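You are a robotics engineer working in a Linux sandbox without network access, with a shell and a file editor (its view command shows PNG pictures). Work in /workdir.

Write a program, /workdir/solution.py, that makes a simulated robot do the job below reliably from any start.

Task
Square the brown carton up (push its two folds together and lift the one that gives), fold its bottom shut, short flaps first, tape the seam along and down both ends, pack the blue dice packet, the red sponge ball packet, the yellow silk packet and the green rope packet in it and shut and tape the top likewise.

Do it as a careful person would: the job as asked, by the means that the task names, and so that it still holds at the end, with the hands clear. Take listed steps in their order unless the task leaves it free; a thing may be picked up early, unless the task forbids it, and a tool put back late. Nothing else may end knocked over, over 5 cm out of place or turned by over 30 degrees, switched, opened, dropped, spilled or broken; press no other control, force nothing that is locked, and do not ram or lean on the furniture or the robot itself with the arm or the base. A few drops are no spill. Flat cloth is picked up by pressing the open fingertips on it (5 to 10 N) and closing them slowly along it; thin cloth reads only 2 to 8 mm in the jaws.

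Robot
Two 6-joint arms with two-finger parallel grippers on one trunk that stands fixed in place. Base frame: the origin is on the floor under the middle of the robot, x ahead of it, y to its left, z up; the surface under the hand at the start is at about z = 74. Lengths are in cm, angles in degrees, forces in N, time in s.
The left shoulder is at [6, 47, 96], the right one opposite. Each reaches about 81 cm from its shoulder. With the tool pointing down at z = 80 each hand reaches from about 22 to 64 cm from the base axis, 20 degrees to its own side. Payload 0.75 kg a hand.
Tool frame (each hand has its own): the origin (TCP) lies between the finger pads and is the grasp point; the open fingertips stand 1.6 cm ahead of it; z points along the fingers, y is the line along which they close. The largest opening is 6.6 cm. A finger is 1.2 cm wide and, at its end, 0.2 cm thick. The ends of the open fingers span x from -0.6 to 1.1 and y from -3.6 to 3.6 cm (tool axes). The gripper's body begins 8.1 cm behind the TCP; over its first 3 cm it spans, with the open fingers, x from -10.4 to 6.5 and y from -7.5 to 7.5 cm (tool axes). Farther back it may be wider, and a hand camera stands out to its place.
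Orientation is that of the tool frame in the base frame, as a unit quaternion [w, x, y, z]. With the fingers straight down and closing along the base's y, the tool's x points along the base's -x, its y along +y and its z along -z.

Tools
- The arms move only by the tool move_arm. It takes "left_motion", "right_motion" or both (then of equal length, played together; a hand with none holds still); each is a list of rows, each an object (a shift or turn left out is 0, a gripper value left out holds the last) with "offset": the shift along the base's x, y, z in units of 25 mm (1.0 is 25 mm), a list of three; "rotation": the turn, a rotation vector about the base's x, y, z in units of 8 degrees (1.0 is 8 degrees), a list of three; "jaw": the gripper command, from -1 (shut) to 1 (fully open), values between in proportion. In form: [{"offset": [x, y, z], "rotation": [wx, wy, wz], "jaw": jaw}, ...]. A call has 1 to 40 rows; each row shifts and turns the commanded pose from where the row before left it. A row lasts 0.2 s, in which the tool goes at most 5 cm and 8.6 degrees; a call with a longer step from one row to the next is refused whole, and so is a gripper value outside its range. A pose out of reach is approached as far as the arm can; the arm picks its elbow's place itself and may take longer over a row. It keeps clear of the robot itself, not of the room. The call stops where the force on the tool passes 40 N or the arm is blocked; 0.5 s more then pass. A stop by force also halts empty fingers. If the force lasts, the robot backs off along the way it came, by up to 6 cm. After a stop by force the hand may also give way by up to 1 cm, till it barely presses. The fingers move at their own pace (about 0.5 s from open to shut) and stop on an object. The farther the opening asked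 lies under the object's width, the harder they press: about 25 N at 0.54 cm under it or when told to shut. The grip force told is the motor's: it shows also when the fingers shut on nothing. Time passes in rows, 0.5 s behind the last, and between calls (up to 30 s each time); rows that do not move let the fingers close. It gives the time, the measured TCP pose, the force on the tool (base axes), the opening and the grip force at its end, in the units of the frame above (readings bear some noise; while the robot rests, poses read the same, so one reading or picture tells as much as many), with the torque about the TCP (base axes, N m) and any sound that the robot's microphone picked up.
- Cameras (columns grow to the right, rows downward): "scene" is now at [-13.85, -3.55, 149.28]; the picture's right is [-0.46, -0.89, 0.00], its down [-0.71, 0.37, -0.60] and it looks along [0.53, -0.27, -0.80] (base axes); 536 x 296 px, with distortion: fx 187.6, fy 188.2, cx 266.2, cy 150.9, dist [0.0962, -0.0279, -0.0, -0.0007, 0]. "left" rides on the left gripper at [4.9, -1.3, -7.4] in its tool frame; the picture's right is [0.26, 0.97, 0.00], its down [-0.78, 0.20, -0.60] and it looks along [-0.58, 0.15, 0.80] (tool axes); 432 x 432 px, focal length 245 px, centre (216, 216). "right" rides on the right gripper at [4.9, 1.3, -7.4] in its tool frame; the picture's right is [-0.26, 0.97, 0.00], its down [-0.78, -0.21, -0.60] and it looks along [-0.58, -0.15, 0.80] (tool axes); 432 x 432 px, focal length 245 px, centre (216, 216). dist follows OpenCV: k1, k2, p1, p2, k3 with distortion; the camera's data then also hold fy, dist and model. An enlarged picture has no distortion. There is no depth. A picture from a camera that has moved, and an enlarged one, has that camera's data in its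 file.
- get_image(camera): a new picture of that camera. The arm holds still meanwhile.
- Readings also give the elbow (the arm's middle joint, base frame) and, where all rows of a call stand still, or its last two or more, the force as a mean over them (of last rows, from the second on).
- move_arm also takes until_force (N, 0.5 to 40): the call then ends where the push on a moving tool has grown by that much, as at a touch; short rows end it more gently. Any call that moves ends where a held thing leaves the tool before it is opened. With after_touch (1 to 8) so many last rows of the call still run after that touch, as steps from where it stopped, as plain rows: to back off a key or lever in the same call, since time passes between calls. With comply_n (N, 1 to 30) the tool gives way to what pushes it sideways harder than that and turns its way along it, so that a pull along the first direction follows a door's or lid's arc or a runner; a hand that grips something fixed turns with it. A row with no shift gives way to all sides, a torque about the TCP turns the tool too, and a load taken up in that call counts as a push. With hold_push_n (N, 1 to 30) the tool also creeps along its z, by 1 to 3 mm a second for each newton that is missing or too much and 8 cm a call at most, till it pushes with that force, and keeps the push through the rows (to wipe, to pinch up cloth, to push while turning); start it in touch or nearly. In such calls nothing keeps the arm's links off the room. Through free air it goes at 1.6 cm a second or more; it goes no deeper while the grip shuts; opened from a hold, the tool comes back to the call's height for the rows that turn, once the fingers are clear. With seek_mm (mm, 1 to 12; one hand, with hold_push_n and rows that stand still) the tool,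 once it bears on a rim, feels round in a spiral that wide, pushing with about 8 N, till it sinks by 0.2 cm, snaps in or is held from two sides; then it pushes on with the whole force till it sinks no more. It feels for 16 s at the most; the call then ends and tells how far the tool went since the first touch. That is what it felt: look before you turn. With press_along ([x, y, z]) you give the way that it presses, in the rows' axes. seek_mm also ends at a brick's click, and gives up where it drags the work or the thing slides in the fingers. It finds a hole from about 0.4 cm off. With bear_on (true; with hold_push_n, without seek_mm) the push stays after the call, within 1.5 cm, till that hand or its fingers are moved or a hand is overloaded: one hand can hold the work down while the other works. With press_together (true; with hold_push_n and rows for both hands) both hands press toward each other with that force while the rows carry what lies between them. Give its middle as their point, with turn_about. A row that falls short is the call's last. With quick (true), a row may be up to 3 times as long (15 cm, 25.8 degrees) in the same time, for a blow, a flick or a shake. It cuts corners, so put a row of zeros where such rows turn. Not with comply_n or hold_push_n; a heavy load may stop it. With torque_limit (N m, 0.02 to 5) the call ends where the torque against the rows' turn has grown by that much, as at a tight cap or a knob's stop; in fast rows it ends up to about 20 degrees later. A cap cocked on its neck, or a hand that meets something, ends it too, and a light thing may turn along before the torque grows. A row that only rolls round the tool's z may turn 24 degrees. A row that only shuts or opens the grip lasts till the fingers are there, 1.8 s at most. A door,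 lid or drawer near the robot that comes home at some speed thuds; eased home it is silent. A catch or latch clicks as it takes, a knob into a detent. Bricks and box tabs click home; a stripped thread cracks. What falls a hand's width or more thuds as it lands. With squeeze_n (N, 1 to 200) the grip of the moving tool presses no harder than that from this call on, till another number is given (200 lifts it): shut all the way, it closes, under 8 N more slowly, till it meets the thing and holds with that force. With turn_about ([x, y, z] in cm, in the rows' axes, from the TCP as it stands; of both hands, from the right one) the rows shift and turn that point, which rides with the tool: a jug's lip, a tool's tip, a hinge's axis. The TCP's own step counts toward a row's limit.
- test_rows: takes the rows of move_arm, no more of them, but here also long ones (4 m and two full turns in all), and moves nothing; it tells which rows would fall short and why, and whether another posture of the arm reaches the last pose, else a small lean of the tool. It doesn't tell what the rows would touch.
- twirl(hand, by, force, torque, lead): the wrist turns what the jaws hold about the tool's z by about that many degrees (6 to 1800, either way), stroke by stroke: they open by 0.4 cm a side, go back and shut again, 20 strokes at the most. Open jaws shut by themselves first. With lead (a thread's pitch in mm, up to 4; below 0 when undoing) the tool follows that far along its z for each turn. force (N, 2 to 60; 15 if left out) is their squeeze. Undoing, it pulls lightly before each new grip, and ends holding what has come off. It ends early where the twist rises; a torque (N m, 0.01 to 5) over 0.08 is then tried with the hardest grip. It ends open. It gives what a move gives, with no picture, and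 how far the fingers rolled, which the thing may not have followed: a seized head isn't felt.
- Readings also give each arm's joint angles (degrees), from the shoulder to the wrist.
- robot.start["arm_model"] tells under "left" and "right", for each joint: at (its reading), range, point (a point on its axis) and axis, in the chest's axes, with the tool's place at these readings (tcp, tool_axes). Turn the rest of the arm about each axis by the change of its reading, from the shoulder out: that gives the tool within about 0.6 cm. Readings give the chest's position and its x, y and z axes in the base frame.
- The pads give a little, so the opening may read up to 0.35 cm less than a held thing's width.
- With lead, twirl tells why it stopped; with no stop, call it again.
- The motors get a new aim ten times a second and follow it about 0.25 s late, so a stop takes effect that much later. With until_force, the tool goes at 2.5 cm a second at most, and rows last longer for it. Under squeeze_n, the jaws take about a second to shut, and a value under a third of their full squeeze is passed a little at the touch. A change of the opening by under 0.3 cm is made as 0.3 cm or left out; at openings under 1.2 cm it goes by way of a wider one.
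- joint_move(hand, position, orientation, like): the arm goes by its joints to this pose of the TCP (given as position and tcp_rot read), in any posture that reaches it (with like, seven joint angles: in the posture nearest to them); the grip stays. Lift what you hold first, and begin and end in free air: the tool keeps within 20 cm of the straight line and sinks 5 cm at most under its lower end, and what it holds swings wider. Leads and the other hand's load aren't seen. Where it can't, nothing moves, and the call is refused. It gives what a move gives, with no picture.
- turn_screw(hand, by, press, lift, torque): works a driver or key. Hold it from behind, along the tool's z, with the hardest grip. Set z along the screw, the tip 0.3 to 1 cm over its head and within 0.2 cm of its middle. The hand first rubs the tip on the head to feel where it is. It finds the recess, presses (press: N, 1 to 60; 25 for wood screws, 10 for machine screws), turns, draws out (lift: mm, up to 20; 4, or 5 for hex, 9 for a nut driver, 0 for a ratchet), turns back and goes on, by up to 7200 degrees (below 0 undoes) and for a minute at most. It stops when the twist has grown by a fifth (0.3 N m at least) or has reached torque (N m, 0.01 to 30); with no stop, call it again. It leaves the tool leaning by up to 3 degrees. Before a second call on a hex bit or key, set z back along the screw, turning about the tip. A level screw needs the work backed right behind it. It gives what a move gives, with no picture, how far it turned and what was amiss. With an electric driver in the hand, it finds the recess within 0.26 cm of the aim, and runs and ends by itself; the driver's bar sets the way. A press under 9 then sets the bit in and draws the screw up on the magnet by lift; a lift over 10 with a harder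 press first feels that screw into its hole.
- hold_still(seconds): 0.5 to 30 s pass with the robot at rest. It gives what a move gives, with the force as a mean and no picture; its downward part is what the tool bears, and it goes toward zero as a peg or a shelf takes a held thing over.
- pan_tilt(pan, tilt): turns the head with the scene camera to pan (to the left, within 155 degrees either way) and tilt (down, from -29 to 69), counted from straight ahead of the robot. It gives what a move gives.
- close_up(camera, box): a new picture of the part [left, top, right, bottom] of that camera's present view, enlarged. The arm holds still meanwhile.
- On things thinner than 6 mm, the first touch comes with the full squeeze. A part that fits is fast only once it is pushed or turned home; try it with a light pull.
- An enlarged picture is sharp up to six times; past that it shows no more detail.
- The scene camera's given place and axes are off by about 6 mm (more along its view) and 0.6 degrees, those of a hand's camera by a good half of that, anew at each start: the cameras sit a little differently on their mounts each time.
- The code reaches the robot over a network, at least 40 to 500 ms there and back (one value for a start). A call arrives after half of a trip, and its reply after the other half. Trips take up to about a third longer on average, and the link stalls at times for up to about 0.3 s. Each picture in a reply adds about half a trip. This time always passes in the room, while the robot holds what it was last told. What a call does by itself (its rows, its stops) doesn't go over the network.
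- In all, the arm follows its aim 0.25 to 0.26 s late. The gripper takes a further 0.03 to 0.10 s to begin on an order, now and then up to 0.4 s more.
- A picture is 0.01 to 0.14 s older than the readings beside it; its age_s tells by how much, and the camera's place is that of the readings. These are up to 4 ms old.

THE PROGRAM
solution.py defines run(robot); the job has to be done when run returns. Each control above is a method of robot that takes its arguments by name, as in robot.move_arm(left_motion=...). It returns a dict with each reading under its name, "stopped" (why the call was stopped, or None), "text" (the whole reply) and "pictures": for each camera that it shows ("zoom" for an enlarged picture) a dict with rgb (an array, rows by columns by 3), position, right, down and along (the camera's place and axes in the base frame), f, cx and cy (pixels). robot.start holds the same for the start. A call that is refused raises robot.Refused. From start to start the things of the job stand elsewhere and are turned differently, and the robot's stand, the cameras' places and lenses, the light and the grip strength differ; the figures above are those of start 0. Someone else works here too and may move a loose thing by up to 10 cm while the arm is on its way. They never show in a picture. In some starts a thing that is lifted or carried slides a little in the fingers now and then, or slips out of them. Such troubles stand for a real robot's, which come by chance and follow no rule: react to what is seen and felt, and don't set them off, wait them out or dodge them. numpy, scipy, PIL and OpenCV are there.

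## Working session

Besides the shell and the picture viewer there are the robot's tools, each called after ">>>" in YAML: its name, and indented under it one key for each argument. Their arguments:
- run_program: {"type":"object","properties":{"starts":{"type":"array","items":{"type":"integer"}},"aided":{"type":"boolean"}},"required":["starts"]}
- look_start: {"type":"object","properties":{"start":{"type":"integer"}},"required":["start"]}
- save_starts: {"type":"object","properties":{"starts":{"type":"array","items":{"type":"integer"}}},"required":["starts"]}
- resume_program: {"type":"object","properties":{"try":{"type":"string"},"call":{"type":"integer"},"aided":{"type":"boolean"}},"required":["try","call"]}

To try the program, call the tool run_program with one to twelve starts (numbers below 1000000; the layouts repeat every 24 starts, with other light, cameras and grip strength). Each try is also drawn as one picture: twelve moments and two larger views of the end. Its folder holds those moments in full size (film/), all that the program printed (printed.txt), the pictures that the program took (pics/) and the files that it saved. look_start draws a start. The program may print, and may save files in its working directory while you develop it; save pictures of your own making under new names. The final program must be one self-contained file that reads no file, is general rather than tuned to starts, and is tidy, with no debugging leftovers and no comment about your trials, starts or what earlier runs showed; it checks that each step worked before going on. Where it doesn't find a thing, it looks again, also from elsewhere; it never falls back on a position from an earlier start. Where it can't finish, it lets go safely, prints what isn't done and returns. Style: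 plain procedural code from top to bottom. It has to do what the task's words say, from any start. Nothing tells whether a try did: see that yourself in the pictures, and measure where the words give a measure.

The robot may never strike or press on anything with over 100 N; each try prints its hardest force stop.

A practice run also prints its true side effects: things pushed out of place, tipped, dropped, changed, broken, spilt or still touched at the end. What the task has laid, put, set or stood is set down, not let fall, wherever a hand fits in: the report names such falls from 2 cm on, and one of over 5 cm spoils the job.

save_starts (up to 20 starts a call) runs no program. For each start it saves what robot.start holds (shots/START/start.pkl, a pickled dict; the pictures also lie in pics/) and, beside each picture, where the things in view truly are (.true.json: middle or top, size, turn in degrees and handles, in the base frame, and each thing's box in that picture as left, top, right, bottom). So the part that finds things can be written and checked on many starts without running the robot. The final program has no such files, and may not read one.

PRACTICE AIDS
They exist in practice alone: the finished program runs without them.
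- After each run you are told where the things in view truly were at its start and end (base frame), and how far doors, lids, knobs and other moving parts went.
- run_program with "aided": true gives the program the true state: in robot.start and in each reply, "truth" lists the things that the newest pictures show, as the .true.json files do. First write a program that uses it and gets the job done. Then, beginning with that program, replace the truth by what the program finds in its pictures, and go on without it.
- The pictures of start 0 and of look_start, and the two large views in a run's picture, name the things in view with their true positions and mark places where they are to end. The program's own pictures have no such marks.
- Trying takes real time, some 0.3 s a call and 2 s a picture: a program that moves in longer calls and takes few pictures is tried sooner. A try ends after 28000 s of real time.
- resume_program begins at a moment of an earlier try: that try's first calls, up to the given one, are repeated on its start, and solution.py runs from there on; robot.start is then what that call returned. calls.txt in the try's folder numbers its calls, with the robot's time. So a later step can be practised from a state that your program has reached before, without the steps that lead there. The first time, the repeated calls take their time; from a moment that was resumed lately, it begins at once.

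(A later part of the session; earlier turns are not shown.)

```bash
cd /workdir && cat src/70_tape.py && cat dev/f4.py && cat dev/drv.py && cat go.sh mk.sh logs.sh
```

```text
# ---------------------------------------------------------------- taping

def gun_in_hand(swivel, slide=0.0, depth=0.0, twist=0.0):
    """The roller's middle and the gun's axes in the right tool's frame."""
    G = rot(vec(0, 1, 0), -swivel) @ rot(Z, twist) @ np.diag([1.0, -1.0, -1.0])
    return G @ (GUN_ROLLER - vec(slide - 5.6, -1.8, depth - 0.7)), G


def measure_gun():
    """Finds how the gun sits in the jaws, from its red handle and its orange tape."""
    p, R = pose('right')
    cam = look_at(p + R @ S['grip'][0] * 0.3, 17)
    maps = colours(cam['rgb'])
    clear = 1 - maps['robot']
    red, orange = (2 * maps['red'] - 1) * clear, (2 * np.maximum(maps['orange'], maps['red']) - 1) * clear
    area = (cam['f'] / norm(p - cam['place'])) ** 2
    loose = vec(20, 1, 1, 1.2)

    def score(x):
        roller, G = gun_in_hand(*x)
        handle, *tape = (p + (roller + (solid - GUN_ROLLER) @ G.T) @ R.T for solid in (GUN_HANDLE, GUN_ROLL, GUN_TAPE))
        fit = (silhouette(cam, [handle]) * red).sum() + (silhouette(cam, tape) * orange).sum()
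        return fit / area - 0.5 * norm((x - S['seat']) / loose) ** 2

    first = max((S['seat'] + vec(a, 0, 0, 0) for a in range(-25, 26, 2)), key=score)
    S['seat'], best = climb(score, first, vec(2, 0.7, 0.5, 1.5))
    S['grip'] = gun_in_hand(*S['seat'])
    return best


def roller_at(place, lean):
    """The right hand's pose with the roller at a place and the handle leaning toward the near end of the box."""
    _, u, w = box_axes()
    roller, G = S['grip']
    return tool_at(place, rot(-w, lean) @ np.column_stack([-Z, u, -w]) @ G.T, roller)


def gun_turning():
    """Poses through which the right wrist turns the hanging gun round, beside the box."""
    p = vec(38, S['box']['rim'][1] - 31, 103)
    R = tilted(heading(S['gun rest'][1]), 0, 180)
    roll = inverse('right', p, R)[5] % 360
    return [(p, R @ rot(Z, -a)) for a in np.linspace(0, roll + 90, 8)]


def gun_grip(place, yaw):
    return place + rot(Z, yaw) @ vec(-5.6, -1.8, -0.7), tilted(heading(yaw), 5, 180)


def take_gun():
    """Takes the tape gun by its handle. Lifted, it swivels in the jaws till the handle bears on the hand."""
    S['gun rest'] = insist('the tape gun', find_gun)
    grip = gun_grip(*S['gun rest'])
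    travel(right=raised(grip, 14) + (5.3,))
    come_down(5, right=grip)
    jaws('right', 0, 6)
    DBG('gripped', at=grip[0])
    shift(right=Z * 8, step=1, still=3)
    shift(right=Z * 14, step=2, still=3)
    S['seat'] = vec(38, 0, 0, 0)
    S['grip'] = gun_in_hand(*S['seat'])
    DBG('lifted', at=grip[0] + Z * 12)
    turning = gun_turning()
    move(right=turning[0], step=2, turn=5)
    move(right=turning[1:], turn=8)


def put_gun_back():
    """Sets the gun's head down first and draws the handle down after it."""
    p, R = gun_grip(*S['gun rest'])
    turning = gun_turning()
    travel(right=turning[-1], step=2, turn=5)
    reset_aim('right')
    move(right=turning[::-1], turn=8)
    way = [(p + heading(S['gun rest'][1]) * 20 * (1 - cosd(a)) + Z * (20 * sind(a) + 0.5), R) for a in (55, 45, 36, 27, 18, 9)]
    move(right=way[0], step=2, turn=5)
    move(right=way[1:] + [(p + Z * 1.5, R)], step=1, still=2)
    move(right=(p, R), step=0.3, until_force=12)
    DBG('laid', at=p)
    jaws('right', 5.6)
    relax('right')
    shift(right=Z * 14, step=2)
    park('right')


def roller():
    p, R = pose('right')
    return p + R @ S['grip'][0]


def roll_along(way, gain=0.6, **options):
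    """Leads the roller through (place, lean, push), square to the box, and gives how often the tape ran off the roll.

    The push aims beyond a wall. In that direction the soft wrist is left to give way, which presses the roller on.
    """
    _, u, w = box_axes()
    rips = 0
    for place, lean, push in way:
        p, R = roller_at(place + u * push, lean)
        move(right=tool_at(place + u * push + S['lag'], turned(S['twist']) @ R, S['grip'][0]), step=0.6, turn=2.5, **options)
        rips += heard('rip')
        miss, askew = place - roller(), rotvec(R @ pose('right')[1].T)
        if push:
            miss = u * (u @ (p - pose('right')[0])) + w * (w @ miss) / 2 + Z * miss[2]
            askew -= w * (w @ askew)
        S['lag'] = np.clip(S['lag'] + gain * miss * (FLAT if options else 1), -4, 4)
        S['twist'] = np.clip(S['twist'] + gain * askew, -12, 12)
        DBG_ROLL(place, lean, S['lag'])
    return rips


def hold_beside_seam():
    rim, u, w = box_axes()

    def at(height):
        return tool_at(rim + w * 5.5 + Z * (height + 0.2), tilted(heading(-75), 50), finger_front(0)) + (0,)

    relax('left')
    shift(left=Z * 4, step=0.7)
    follow(left=[at(z) for z in (4, 3, 2, 1, 0.3)], point=TIPS, gain=0.6, step=0.8)
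    bear_down('left', 3)


def lay_tape():
    """Rolls one strip up the far end, along the seam and down the near end, and snaps it off."""
    see_box()
    rim, u, w = box_axes()
    press = {'hold_push_n': 5, 'press_along': [0, 0, -1]}

    def at(along, height):
        return rim + u * along + Z * height

    S.update(lag=np.zeros(3), twist=np.zeros(3))
    travel(right=roller_at(at(15, 4) - w * 18, 8), step=2, turn=5)
    measure_gun()
    move(right=roller_at(at(15.5, 3), 8), step=2, still=2)
    roll_along([(at(15.5, 3), 8, 0)] * 2)
    measure_gun()
    roll_along([(at(15, z), 8, 0) for z in (0, -2.5, -4.5, -5.3)])
    roll_along([(at(12.6, -5.3), 8, push) for push in (1, -0.1, -1, -2)])
    DBG('wall')
    roll_along([(at(12.6, z), 8, -2) for z in (-4, -2.6, -1.2)])
    rim = rim + u * np.clip((roller() - rim) @ u - 12.4, -1.5, 1.5)
    roll_along([(at(12.6, 0), 10, -1.3), (at(12.4, 1), 12, -0.2), (at(11.8, 1.6), 14, 0), (at(10.8, 1.6), 15, 0)])
    DBG('rim')
    measure_gun()
    roll_along([(at(x, 1.6), 15, 0) for x in (9.5, 7.5, 5.2)], **press)
    hold_beside_seam()
    DBG('aside')
    measure_gun()
    roll_along([(at(x, 1.6), 15, 0) for x in np.linspace(2.6, -10.4, 6)], **press)
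    DBG('near')
    S['lag'][2] = aim('right')[0][2] + (aim('right')[1] @ S['grip'][0] - roller())[2]
    roll_along([(at(x, z), lean, 0) for x, z, lean in
                ((-11.8, 1.5, 18), (-12.8, 1.4, 24), (-13.3, 1, 32), (-13.5, 0.3, 41), (-13.5, -0.5, 50))])
    roll_along([(at(-12.6, z), lean, push) for z, lean, push in ((-1.2, 55, 0.3), (-1.7, 57, 1.4), (-2.3, 58, 2.4))])
    DBG('over')
    roll_along([(at(-12.6, -z), 58, 2.4) for z in (3.2, 4.1, 5, 6)])
    DBG('down')
    shift(right=-u * 3, step=0.7)
    shift(right=Z * 6 - w * 8, step=0.7)
    DBG('snap')
    shift(right=Z * 8 - w * 8, step=1)
    relax('left')
    shift(left=Z * 6, step=1)
    park('left')
    DBG('taped')
def s_place():
    S['flat']=place_flat()
def s_square():
    p,y=S.get('flat') or insist('flat',find_flat)
    D['at']=level(p,81); M=push_folds(p,y,18)
    if M is None: raise Trouble('flat')
    S['box']=dict(rim=level(M,81.85),yaw=wrap(y,360,-90),flaps=np.zeros(4),lying=True,skew=0); see_box()
def s_stand():
    D['at']=level(work_place(ACROSS),86)
    stand_up(); see_box()
def s_drag0(): place_box(ACROSS,3)
def s_short(): fold_short_flaps()
def s_turn1(): place_box(AWAY,3)
def s_cal(): calibrate()
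def s_survey(): survey()
def s_room(): make_room()
def s_tuck():
    for e in (1,-1): tuck(e,1.0)
    park('right'); see_box(); place_box(AWAY,3)
def s_long(): fold_long_flaps()
def s_gun(): S['busy']={'left'}; take_gun()
def s_tape(): S.setdefault('seat',vec(38,0,0,0)); D['at']=S['box']['rim']; lay_tape(); S['busy']=set()
def s_back(): put_gun_back(); see_box()
def s_flip(): D['at']=level(S['box']['rim'],87); place_box(AWAY,3) if 0 else 0; turn_over()
def s_flare(): spread_long_flaps()
def s_topack():
    S['handover']=handover_place(); log('handover',S['handover'])
    move_box(vec(42,S['handover'][0][1]-21.5,0),ACROSS,3)
def s_pack():
    S.setdefault('tray place',(vec(48.3,14,74.6),0)); S.setdefault('packed',set()); pack(); see_box(); tr('packet')
def s_drag1(): place_box(ACROSS,0.3)
def s_short2(): D['at']=S['box']['rim']; fold_short_flaps()
def s_turn2(): place_box(AWAY,0.3)
def s_tuck2():
    for e in (1,-1): tuck(e,1.0,True)
    park('right'); see_box(); tr('packet')
def s_long2(): s_long()
def s_gun2(): s_gun()
def s_tape2(): s_tape()
def s_back2(): s_back()
STEPS=['cal','survey','room','place','square','stand','drag0','short','turn1','tuck','long','gun','tape','back','flip','flare','topack','pack','drag1','short2','turn2','tuck2','long2','gun2','tape2','back2']
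def run(robot):
    if robot.start['time_s']>0: name=autoresume(robot); name=RENAME.get(name,name)
    else: begin(robot); name=STEPS[0]
    try:
        for k in range(STEPS.index(name),len(STEPS)):
            n=STEPS[k]
            if n!=name: stage(n)
            if n==STOP: return
            D['stage']=n; D['dbg']=DBGS.get(n,0); globals()['s_'+n]()
        stage('end')
    except Trouble as e: log('TROUBLE',e)
#!/bin/bash
# usage: go.sh STOP "dict(stage=level)"
cd /workdir; (cat dev/f4.py; echo "STOP='$1'; DBGS=${2:-{\}}; RENAME={'end':'${3:-end}'}"; cat dev/drv.py) > dev/_cur.py; ./mk.sh dev/_cur.py
#!/bin/bash
cd /workdir; cat src/*.py dev/hooks.py "$@" > solution.py; python3 -m py_compile solution.py && echo built
#!/bin/bash
# usage: logs.sh [run] [grep -v pattern]
n=${1:-$(ls /workdir/runs | tail -1 | cut -c1-3)}
for d in /workdir/runs/${n}_*; do echo "== $(basename $d)"; grep -v -E "${2:-####}" $d/log.txt | cut -c1-${W:-190}; tail -n ${P:-4} $d/printed.txt | grep -v -i 'hardest\|^$'; done
```

```bash
cd /workdir && cat src/60_box.py && cat dev/hooks.py && cat dev/x1.py dev/x2.py
```

```text
# ---------------------------------------------------------------- handling the box

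# Headings of the box's length: across the robot for the short flaps and for packing, away from it for the rest.
ACROSS, AWAY = -86.0, -10.0
BOX_HALF = vec(11.4, 7.8)


def box_axes():
    """The middle of the box's rim, the direction of its length and the one across it."""
    u = heading(S['box']['yaw'])
    return S['box']['rim'], u, np.cross(Z, u)


def work_place(yaw):
    """Where the box stands clear of the tray and as near as can be to the middle of both hands' reach."""
    def cost(p):
        faults = [2.5 - clearance(S['tray'], p, yaw, BOX_HALF),
                  S['edge'] - outline(p, yaw, (-11.4, 11.4), (-7.8, 7.8))[:, 0].min()]
        return np.maximum(faults, 0).sum() + 0.05 * norm(p - vec(40.5, -13.5, 0))

    return min((vec(x, y, 0) for x in np.arange(38, 44, 0.5) for y in np.arange(-26, -12, 0.5)), key=cost)


def stand_up():
    """Takes the lying tube by its upper bottom flap and stands it on its top flaps."""
    middle, u, w = box_axes()
    middle, goal = level(middle, TABLE + 7.85), work_place(ACROSS)

    def hold(angle, along, lift=2.5):
        t = angle / 90
        B = rot(Z, wrap(ACROSS - S['box']['yaw']) * t ** 3) @ rot(-u, angle)
        place = middle + (goal - middle) * vec(t, t ** 3, 0)
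        place[2] = TABLE + 12.45 * sind(angle) + 7.85 * cosd(angle) + lift * min(1, 2 * t)
        return place + B @ (u * along - w * 10.8 + Z * 7.65), B @ rot(-u, max(0, 22 - angle)) @ pointing(w, u)

    along = min(np.arange(-6, 3.1), key=lambda k: abs(k) / 4 + max(0, *[strain('right', *hold(a, k)) + 1 for a in (0, 90)]))
    p, R = hold(0, along)
    travel(right=[(p + Z * 18 - w * 3, hold(60, along)[1], 6.6), (p - w * 5.5 + Z * 4, R)])
    follow(right=[(p - w * k + Z * k * 0.37, R) for k in (5, 4, 2, 0)], step=1, still=1)
    jaws('right', 0, 5)
    move(right=[hold(a, along) for a in range(10, 91, 10)], step=1.5, turn=5)
    DBG('up')
    follow(right=[hold(90, along, lift) for lift in (2.5, 2.5, 1.3, 0.2)], mask=FLAT, step=0.6, still=1)
    DBG('down')
    jaws('right', 4)
    shift(right=Z * 6)
    park('right')
    S['box'].update(rim=level(goal, RIM_UPSIDE_DOWN), yaw=ACROSS, lying=False)


def move_box(goal, goal_yaw, lift, true_up=0.0):
    """Takes the standing box by its right-hand long flap to a place and a heading, and slides that side on by true_up."""
    rim, u, w = box_axes()
    turn = wrap(goal_yaw - S['box']['yaw'])
    flare = max(0, -S['box']['flaps'][3])
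    out, up = (Z * cosd(a) - w * sind(a) for a in (flare, min(flare, 15)))
    hinge = -heading(S['box']['yaw'] + 90 - S['box']['skew']) * 7.65

    def held(t, height, side):
        B = rot(Z, turn * t)
        return rim + (goal - rim) * FLAT * t + B @ (hinge + up * 6.2) + Z * height, B @ pointing(-up, u * side)

    side = easiest('right', (-1, 1), lambda k: [held(t, 0, k) for t in np.linspace(0, 1, 7)])

    def hold(t, height):
        return held(t, height, side)

    R = hold(0, 0)[1]
    travel(right=(rim + hinge + out * 11.2 + Z * 4, R, 4.5))
    follow(right=[(rim + hinge + out * (6.2 + k), R) for k in (5, 4, 1.5, 0)], step=1, still=1)
    jaws('right', 0, 4)
    if lift:
        follow(right=[hold(t, lift) for t in (0, 0.25, 0.5, 0.75, 1, 1)] + [hold(1, lift / 2), hold(1, 0)],
               mask=FLAT, step=1, turn=5)
        DBG('carried')
    if true_up:
        shift(right=heading(goal_yaw) * true_up + Z * 0.4, step=0.4, still=2)
        DBG('trued')
    jaws('right', 4)
    relax('right')
    shift(right=rot(Z, turn) @ out * 5 + Z * 2)
    park('right')
    S['box'].update(rim=level(goal, rim[2]), yaw=goal_yaw)
    see_box()


def place_box(yaw, lift):
    """Brings the box to the work place at a heading, and trues it up while its walls are still loose."""
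    goal = work_place(yaw)
    for _ in range(5):
        box = S['box']
        loose = box['rim'][2] > RIM_UPRIGHT + 3 and box['flaps'][0] < 45
        if norm((goal - box['rim']) * FLAT) > 2 or abs(wrap(yaw - box['yaw'])) > 6:
            move_box(goal, yaw, lift)
        elif loose and abs(box['skew']) > 4:
            move_box(box['rim'], box['yaw'], 0, 15.3 * sind(box['skew']) + 0.5 * np.sign(box['skew']))
        else:
            return


def fold_short_flaps():
    """Folds both short flaps in at once, so that the box stays put."""
    rim, u, w = box_axes()

    def at(h, tilt, angle, radius, off=0.3):
        n = SIDE[h] * heading(S['box']['yaw'] - S['box']['skew'] * np.interp(angle, (16, 48), (1, 0)))
        spot = rim - Z * 0.3 - u * SIDE[h] * 11.2 + rot(np.cross(Z, n), angle) @ (Z * radius - n * off)
        return tool_at(spot, tilted(n, tilt), finger_front(0) if angle > 50 else finger_back(0)) + (6,)

    tilts = {h: easiest(h, range(41, 54, 2), lambda t: [at(h, t, 112, 4.2)]) for h in HANDS}
    travel(**{h: at(h, tilts[h], 0, 13, 3) for h in HANDS})
    come_down(**{h: at(h, tilts[h], 0, 5.7, 1.8) for h in HANDS})
    DBG('short', tilts)
    for angles in ((0, 8, 16), (26, 37, 48), (60, 72, 84), (98, 112)):
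        follow(**{h: [at(h, tilts[h], a, np.interp(a, (0, 60, 90), (5.7, 4.6, 4.2))) for a in angles] for h in HANDS},
               point=TIPS, step=0.7, turn=3)
        DBG(angles[-1])
    shift(left=Z * 6, right=Z * 6, step=1.5)
    shift(left=Z * 6 - u * 8, right=Z * 8 + u * 5)
    park(*HANDS)
    S['box']['flaps'][:2] = 65
    see_box()


def tuck(end, opening, packed=False):
    """Bends a short flap far down between the jaws, so that it springs back no higher than level."""
    rim, u, w = box_axes()

    def at(inside, height, jaw):
        return tool_at(rim + u * end * (11.2 - inside) + Z * height, tilted(w, 10)) + (jaw,)

    travel(right=at(1.5, 10, 6.6))
    come_down(right=at(1.5, 3, 6.6), point=TIPS)
    follow(right=[at(1.5, z, 6.6) for z in (0, -2.5, -3.6)], point=TIPS, step=0.8)
    DBG('in')
    move(right=raised((aim('right')[0] + u * end * (1.7 - opening / 2), aim('right')[1], opening), 0), step=0.3, still=6,
         squeeze_n=10 if packed else 200)
    DBG('tucked')
    if packed:
        call('hold_still', seconds=20)
        DBG('held')
    move(right=(aim('right')[0] - u * end * (3 - opening / 2), aim('right')[1], 6), step=0.8, still=1, squeeze_n=200)
    DBG('open')
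    shift(right=Z * 14, step=1.5)


def fold_long_flaps():
    """Folds both long flaps in at once and leaves the left hand holding them down."""
    rim, u, w = box_axes()
    axes = {'left': tilted(heading(-78), 52), 'right': tilted(w, 48)}

    def at(h, inside, height):
        return tool_at(rim + u + w * SIDE[h] * (7.6 - inside) + Z * (height + 0.2), axes[h]) + (0,)

    def both(*points):
        return {h: [at(h, *p) for p in points] for h in HANDS}

    out = -2.5 + 5 * np.tan(np.radians(min(0, *S['box']['flaps'][2:])))
    travel(**both((out - 1.5, 11)))
    come_down(**{h: at(h, out, 5) for h in HANDS}, point=TIPS)
    DBG('long')
    for points in ([(x, 5) for x in np.arange(out + 1.5, -0.5, 1.2)] + [(0, 5), (0.8, 5), (1.6, 5)],
                   [(2.4, 4.9), (3.1, 4.5), (3.7, 3.8)], [(4.2, 3), (4.5, 2), (4.5, 1), (4.5, 0.2), (4.5, -0.3)]):
        follow(**both(*points), point=TIPS, gain=0.6, step=0.7)
        DBG(points[-1])
    shift(left=Z * 4 + w * 1.5, step=1)
    shift(left=Z * 4)

    def hold(height):
        return tool_at(rim - u * 4.5 + Z * (height + 0.2), tilted(heading(-62), 50), finger_front(0)) + (6.6,)

    travel(left=hold(9))
    follow(left=[hold(z) for z in (7, 6, 5, 4, 3, 2, 1, 0.3)], point=TIPS, gain=0.6, step=0.6)
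    bear_down('left', 3)
    DBG('held')
    shift(right=Z * 4 - w, step=1)
    shift(right=Z * 6 - w * 8)
    park('right')
    DBG('alone')


def turn_over():
    """Lifts the box between the open fingertips of both hands and turns it the right way up."""
    rim, u, w = box_axes()
    middle = level(rim, TABLE + 10.8)
    lag = {h: np.zeros(3) for h in HANDS}
    twist = {h: np.eye(3) for h in HANDS}

    def at(h, roll, tilt, height, off=0.0):
        return tool_at(middle + Z * height + w * SIDE[h] * (7.85 + off), tilted(-w * SIDE[h], tilt, roll * SIDE[h])) + (6.6,)

    def carry(*points):
        """Both hands have to stay on one axis and square to the walls, or the box slips."""
        for point in points:
            goals = {h: at(h, *point) for h in HANDS}
            move(**{h: (g[0] + lag[h], twist[h] @ g[1]) for h, g in goals.items()}, step=1, turn=6, still=1,
                 hold_push_n=9, press_together=True)
            for h, g in goals.items():
                p, R = pose(h)
                miss = g[0] - p
                lag[h] = np.clip(lag[h] + 0.7 * (miss - w * (miss @ w)), -5, 5)
                twist[h] = turned(0.6 * rotvec(g[1] @ R.T)) @ twist[h]
            DBG_FLIP(point, goals)
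        DBG(points[-1])

    travel(**{h: at(h, 180, 55, 17, 5) for h in HANDS})
    come_down(8, **{h: at(h, 180, 55, 0, 1.8) for h in HANDS}, point=TIPS)
    shift(left=-w * 2.3, right=w * 2.3, step=0.5, still=2)
    lag.update({h: aim(h)[0] - at(h, 180, 55, 0)[0] for h in HANDS})
    carry(*[(180, 55, 0)] * 3)
    carry((180, 64, 2.5), (180, 74, 5), (180, 83, 7.5), (180, 90, 9), (180, 90, 9))
    carry(*[(roll, 90, 9) for roll in range(200, 361, 20)])
    carry((0, 83, 6), (0, 74, 2), (0, 64, -1), (0, 56, -2.5), (0, 54, -3.8))
    shift(left=w * 5, right=-w * 5, step=0.7)
    shift(left=w * 3 + Z * 16, right=Z * 16 - w * 3, step=2)
    park(*HANDS)
    S['box'].update(rim=level(rim, RIM_UPRIGHT), flaps=np.zeros(4), skew=0.0)
    see_box()


def spread_long_flaps():
    """Bends both long flaps outward at once, to let a hand into the box."""
    rim, u, w = box_axes()
    axes = {'left': tilted(heading(-80), 40), 'right': tilted(w, 42)}

    def at(h, angle, above=0.1):
        edge = rim + w * SIDE[h] * (7.65 + 7.4 * sind(angle)) + Z * (7.4 * cosd(angle) + above)
        return tool_at(edge, axes[h], finger_front(3)) + (0,)

    travel(**{h: at(h, -8, 6) for h in HANDS})
    come_down(3, **{h: at(h, -8, 0.7) for h in HANDS}, point=TIPS)
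    follow(**{h: [at(h, a) for a in np.linspace(0, 58, 8)] for h in HANDS}, gain=0.6, step=0.7)
    DBG('spread')
    relax(*HANDS)
    shift(left=Z * 7, right=Z * 7, step=1.5)
    park(*HANDS)
    S['box']['flaps'][2:] = -35
    see_box()


# ================================================================ DEV
import re, pickle, builtins, time, sys, glob, traceback
np.set_printoptions(precision=1, suppress=True, linewidth=200)
_log = open('log.txt', 'w')
D = {'n': 0, 'T': {}, 'pics': []}
def log(*a):
    builtins.print(f"[{D['n']}]", *a, file=_log, flush=True)
def _truth(r):
    for t in r.get('truth') or []: D['T'][t['name']] = t
def call(name, **args):
    r = getattr(S['robot'], name)(**args)
    D['n'] += 1
    if 'left_position' in r: S['reply'] = r
    _truth(r)
    if name in ('close_up', 'get_image'):
        f = sys._getframe(1); st = []
        while f and len(st) < 5: st.append(f.f_code.co_name); f = f.f_back
        pic = list(r['pictures'].values())[0]
        rec = dict(n=D['n'], by=st, tag=D.get('tag'), stage=D.get('stage'), cam=args['camera'], pic={k: v for k, v in pic.items()}, T={k: dict(v) for k, v in D['T'].items()},
                   seen=[t['name'] for t in r.get('truth') or []], reply={k: v for k, v in S['reply'].items() if k not in ('pictures', 'truth', 'arm_model')},
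                   S={k: v for k, v in S.items() if k not in ('robot', 'reply', 'scene', 'back', 'sights', 'heard')})
        pickle.dump(rec, open(f"p{D['n']:04d}.pkl", 'wb'))
    elif 'text' in r:
        extra = [l for l in r['text'].split('\n') if l and not l.startswith(('time_s', 'left_', 'right_', 'chest', 'head', 'left joints', 'right joints', 'stops so far', 'stopped in'))]
        ex = ' / '.join(extra)
        if r.get('stopped') and 'until_force' not in args: log('  STOP', re.sub(r'the force on the tool passed its limit|\(the readings.*', '', str(r['stopped']))[11:90], sys._getframe(2).f_code.co_name, sys._getframe(3).f_code.co_name)
        ex = re.sub(r'hand out of reach, approached as far as the arm can: |\(1 is at the shoulder\)', '', ex)
        if ex and ('short by' in ex or ('heard' in ex and 'heard: rip' not in ex) or D.get('verbose')): log('  >>', ex[:160])
    return r
def show(tag='', hands=HANDS):
    r = S['reply']; s = f"{tag} t={r['time_s']}"
    for h in hands:
        p, R = pose(h); cp, cR = aim(h)
        s += f" | {h[0]} p{p} e{p-cp} a{norm(rotvec(R@cR.T)):.1f} F{vec(*r[h+'_wrist_force'])} g{gap(h)}"
    log(s)
def ck(name):
    pickle.dump(({k: v for k, v in S.items() if k not in ('robot', 'reply')}, dict({k: D[k] for k in ('n', 'T')}, where=[S['reply'][h + '_position'] for h in HANDS], time=S['reply']['time_s'])), open(f'ck_{name}.pkl', 'wb'))
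    log(f'#### ck {name} t={S["reply"]["time_s"]}')
def resume(robot, run, name):
    s, d = pickle.load(open(glob.glob(f'/workdir/runs/{run:03d}_*/ck_{name}.pkl')[0], 'rb'))
    S.update(dict(crept=set())); S.update(s); D.update(d); S['robot'] = robot; S['reply'] = robot.start; _truth(robot.start)
def ang():
    o = [''.join(w[0] for w in n.split()[2:]) + f"={t['now']:.0f}" for n, t in sorted(D['T'].items()) if 'now' in t]
    c = D['T'].get('brown carton')
    log('     A', ' '.join(o), *([c['centre'], c['yaw'], c['tilt']] if c else []))
def tr(*names):
    for n, t in D['T'].items():
        if any(k in n for k in names): log('     T', n.replace('brown carton', 'bc'), t.get('centre', t.get('top')), *[f'{k}={t[k]}' for k in ('yaw', 'tilt', 'now') if k in t])
_call0 = call
def call(name, **args):
    old = {k: vec(*t['centre']) for k, t in D['T'].items() if 'centre' in t}
    r = _call0(name, **args)
    for t in r.get('truth') or []:
        n = t['name']
        if n in old and n in D.get('seen', ()) and ('packet' in n or n in ('brown carton', 'red tape gun', 'stock tray', 'carton leaflet')):
            d = norm(vec(*t['centre']) - old[n]); near = min(norm(pose(h)[0] - old[n]) for h in HANDS)
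            held = n == 'brown carton' or gap('right') < 5 or gap('left') < 5
            if d > 1.0 and (not held or n in ('stock tray', 'carton leaflet')): log('  MOVED', n, old[n], t['centre'], f'hand {near:.0f}', [f.name for f in traceback.extract_stack()[-5:-1]])
    D['seen'] = [t['name'] for t in r.get('truth') or []]
    return r
def traced(name, after=None):
    f = globals()[name]
    def g(*a, **k):
        r = f(*a, **k)
        if after: after(r, *a, **k)
        else: log(name, r if r is not None else '')
        return r
    globals()[name] = g
def _cmp(name, r, t, period, fix=None):
    if r is None: log(name, 'NOT FOUND'); return
    if t is None: log(name, r[0], f'{r[1]:.0f}'); return
    c = vec(*t['centre']) + (fix(t) if fix else 0)
    log(name, r[0], f'{r[1]:.0f}', 'err', (r[0] - c)[:2], f"{wrap(r[1] - t['yaw'], period):.0f}")
traced('find_flat', lambda r: _cmp('flat', r, D['T'].get('brown carton'), 360, lambda t: heading(t['yaw']) * 7.5))
traced('find_gun', lambda r: _cmp('gun', r, D['T'].get('red tape gun'), 360))
traced('find_packet', lambda r, n, *a: _cmp(n, r, ([t for k, t in D['T'].items() if k.startswith(n) and 'packet' in k] or [None])[0], 180))
traced('fit_errors', lambda r, v: log('cal', r[0], f'{r[1]:.2f}'))
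traced('touch_down', lambda r, h, *a: log('touch', h, r, f'tip z {min((pose(h)[0] + FINGERS[[0,1,2,3,8,9,10,11]] * vec(1, gap(h) / 6.6 + .03, 1) @ pose(h)[1].T)[:, 2]):.2f}'))
def stage(name):
    D['stage'] = name; ck(name)

def DBG(tag, *a, half=22, at=None):
    if not D.get('dbg'): return
    show(f'{tag} {[np.round(x,1).tolist() if not isinstance(x,dict) else x for x in a] if a else ""}')
    if D['dbg'] > 1:
        c = D['T'].get('brown carton'); P = at if at is not None else D.get('at', vec(40, -18, 82))
        look_at(P, half)
    ang()

def autoresume(robot):
    best = None
    for f in glob.glob('/workdir/runs/*/ck_*.pkl'):
        d, name = f.rsplit('/', 1); name = name[3:-4]
        if int(d.split('/')[-1][:3]) < 55: continue
        l = [l for l in open(d + '/log.txt') if f'#### ck {name} t=' in l]
        if not l: continue
        dt = abs(float(l[-1].split(' t=')[1]) - robot.start['time_s'])
        if dt > 8: continue
        s, dd = pickle.load(open(f, 'rb'))
        e = sum(norm(vec(*w) - robot.start[h + '_position']) for h, w in zip(HANDS, dd.get('where', [s['aim'][h][0] for h in HANDS]))) + 0.1 * dt
        if best is None or e < best[0]: best = (e, s, dd, d, name)
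    e, s, dd, d, name = best
    S.update(crept=set()); S.update(s); D.update(dd); S['robot'] = robot; S['reply'] = robot.start; _truth(robot.start); log(d[14:], name, f'{e:.2f}')
    return name

def true_box():
    T = D['T']; a = vec(*T['brown carton']['centre']); c = T['brown carton']; b = S['box']
    P = {n[13:]: t for n, t in T.items() if n.startswith('brown carton ') and n in D['seen']}
    yaw = wrap(c['yaw'], 180, b['yaw']); u = heading(yaw); w = np.cross(Z, u)
    bw = [t['now'] for n, t in P.items() if n == 'back wall'] + [180 - t['now'] for n, t in P.items() if n in ('left wall', 'right wall')]
    back = [vec(*P['back wall']['centre'])] if 'back wall' in P else [vec(*t['pivot']) for n, t in P.items() if n.startswith('back') and 'flap' in n and not b.get('lying')]
    skew = b.get('skew', 0)
    if back:
        m = (a + back[0]) / 2; d = back[0] - a
        skew = -wrap(bearing(d) - yaw - 90, 180) if not b.get('lying') else np.degrees(np.arctan2(d @ u, d[2]))
    else: m = a + w * 7.65 * np.sign((b['rim'] - a) @ w)
    flaps = b['flaps'].copy()
    if not b.get('lying'):
        for n, t in P.items():
            d = vec(*t.get('centre', m)) - m
            if 'flap' in n and ('bottom' in n) == (b['rim'][2] > 88):
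                k = (0 if d @ u > 0 else 1) if n.split()[0] in ('left', 'right') else (2 if d @ w > 0 else 3)
                flaps[k] = t['now']
    return dict(rim=level(m, b['rim'][2]), yaw=yaw, skew=skew, flaps=flaps, wall=180 - bw[0] if bw else 90, tilt=c['tilt'], z=m[2])
def _see_truth():
    b = S['box']; look_at(level(b['rim'], b['rim'][2] - 3), 22); t = true_box()
    log('box', t['rim'], f"{t['yaw']:.0f}", t['flaps'], f"skew {t['skew']:.0f} tilt {t['tilt']} z {t['z']:.1f}")
    b.update(rim=t['rim'], yaw=t['yaw'], flaps=t['flaps'], skew=t['skew'])
if 'see_box' not in globals(): see_box = _see_truth
_call1 = call
def call(name, **args):
    r = _call1(name, **args)
    if name == 'move_arm' and D.get('dbg') == 3 and not D['stage'].startswith('tape') and min(pose(h)[0][2] for h in HANDS) < D.get('zmax', 97) and not any(f.name in ('come_down','travel','touch_down') for f in traceback.extract_stack()[-6:]):
        look_at(D.get('at', vec(40, -18, 82)), D.get('half', 22))
        s = ''
        for h in HANDS:
            if h + '_motion' in args:
                p, R = pose(h); s += f" {h[0]}{p + R @ TIPS} F{np.round(vec(*S['reply'][h + '_wrist_force'])).astype(int)}"
        T = D['T']; o = [''.join(w[0] for w in n.split()[2:]) + f"={t['now']:.0f}" for n, t in sorted(T.items()) if 'now' in t and n in D['seen'] and abs(t['now']) > 3 and n.split()[2:] not in (['back', 'wall'],)]
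        c = T.get('brown carton'); log(s, *o, c['centre'], c['yaw'], c['tilt'])
    return r

def true_gun():
    g = D['T']['red tape gun']; G = vec(*g['centre']); d = G - vec(*g['handles'][0]); y = -pose('right')[1][:, 1]
    n = unit(np.cross(d, y)); gx = rot(n, -np.degrees(np.arctan2(1.8, 9.3))) @ unit(d); gy = np.cross(n, gx)
    return G + 14.1 * gx - 5 * gy, np.column_stack([gx, gy, n])
def _gun_truth():
    p, R = pose('right'); look_at(p + R @ S['grip'][0] * 0.5, 19); c, G = true_gun()
    S['grip'] = R.T @ (c - p), R.T @ G; log('gun in hand', S['grip'][0], 'gx', S['grip'][1][:, 0].round(2).tolist(), 'model', gun_in_hand(45)[0], gun_in_hand(45)[1][:, 0].round(2).tolist())
if 'measure_gun' not in globals(): measure_gun = _gun_truth
def DBG_ROLL(place, lean, lag):
    if not D.get('dbg'): return
    rim, u, w = box_axes(); B = np.column_stack([u, w, Z]); p, R = pose('right')
    s = 'RIP' if heard('rip') else ''
    if D['dbg'] > 2:
        look_at(level(rim, rim[2] + 2), 20); c = D['T']['brown carton']; g = D['T']['red tape gun']; s += f" gun {g['tilt']} {g['yaw']:.0f}"
    log(f" {(place - rim) @ B} {lean} est {(roller() - rim) @ B} lag {lag @ B} skew {rotvec(R @ roller_at(place, lean)[1].T) @ B} tw {S['twist'] @ B} F{np.round(force('right') @ B).astype(int)}", s)
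traced('measure_gun', lambda r: log('seat', S['seat'], f'{r:.0f}', 'true tilt', D['T']['red tape gun']['tilt'], 'est %.1f' % (90 - abs(np.degrees(np.arcsin((pose('right')[1] @ S['grip'][1])[2, 2]))))))

traced('packet_near', lambda r, h, n, *a: _cmp(h + ' sees ' + n, r, ([t for k, t in D['T'].items() if k.startswith(n) and 'packet' in k] or [None])[0], 180))

def DBG_FLIP(point, goals):
    if not D.get('dbg'): return
    rim, u, w = box_axes(); B = np.column_stack([u, w, Z])
    log('  flip', point, *[f"{h[0]} {(pose(h)[0] - g[0]) @ B} {rotvec(pose(h)[1] @ g[1].T) @ B} F{force(h) @ w:.0f}" for h, g in goals.items()])

def from_picture(robot, run, n):
    r = pickle.load(open(glob.glob(f'/workdir/runs/{run:03d}_*/p{n:04d}.pkl')[0], 'rb'))
    s, d = pickle.load(open(sorted(glob.glob(f'/workdir/runs/{run:03d}_*/ck_*.pkl'))[0], 'rb'))
    S.update(s); S.update(r['S']); D.update(n=n, T=r['T'], stage='tape', seen=r['seen']); S['robot'] = robot; S['reply'] = robot.start
_ra=roller_at
def roller_at(place,lean):
    p,R=_ra(place,lean); return tool_at(place,turned(D.get('rock',np.zeros(3)))@R,S['grip'][0])
def run(robot):
    from_picture(robot,87,924); D['dbg']=0
    rim,u,w=box_axes(); D['at']=rim; B=np.column_stack([u,w,Z])
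    at=lambda a,h: rim+u*a+Z*h
    for L,push,yaw in ((0,2,0),(-6,2,0),(4,2,0),(0,1.3,0),(0,2,4),(0,2,-4),(0,2,8),(0,2,-8)):
        D['rock']=Z*yaw
        roll_along([(at(15.5,3),L,0)]*2); measure_gun()
        roll_along([(at(15, z), L, 0) for z in (0, -2.5, -4.5, -5.3)])
        roll_along([(at(12.6, -5.3), L, k) for k in (1, -0.1, -push/2, -push)]); s=''
        for z in (-4,-2.6,-1.2):
            n=roll_along([(at(12.6, z), L, -push)]); look_at(at(12,6),15); g=D['T']['red tape gun']; c,G=true_gun()
            s+=f" | {n} {(c-rim)@B} l{np.degrees(np.arctan2(G[:,0]@u,-G[2,0])):.0f} t{g['tilt']} p{rotvec(pose('right')[1]@roller_at(rim,L)[1].T)@w:.1f}"
        log(L,push,yaw,s,D['T']['brown carton']['centre'])
        S['lag']-=u*(S['lag']@u); S['lag']-=w*(S['lag']@w)
        roll_along([(at(15,-1),L,0),(at(16,5),L,0),(at(16,11),L,0)],gain=0)
def run(robot):
    autoresume(robot); D['dbg']=0; D['stage']='x'
    put_gun_back()
    rim,u,w=box_axes()
    for t,k,z in ((0,16,8),(20,17,5)):
        R=min((tilted(-u,t,0),),key=lambda R:0)
        goal=tool_at(rim+u*k+Z*z,R); log(strain('right',*goal),inverse('right',*goal))
        travel(right=[raised(goal,8),goal]); hand_view('right')
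    for t,k,z in ((0,16,8),(30,17,3)):
        goal=tool_at(rim+u*k-w*8+Z*z,tilted(unit(w-u),t,0)); log(strain('right',*goal),inverse('right',*goal))
        travel(right=[raised(goal,8),goal]); hand_view('right')
```

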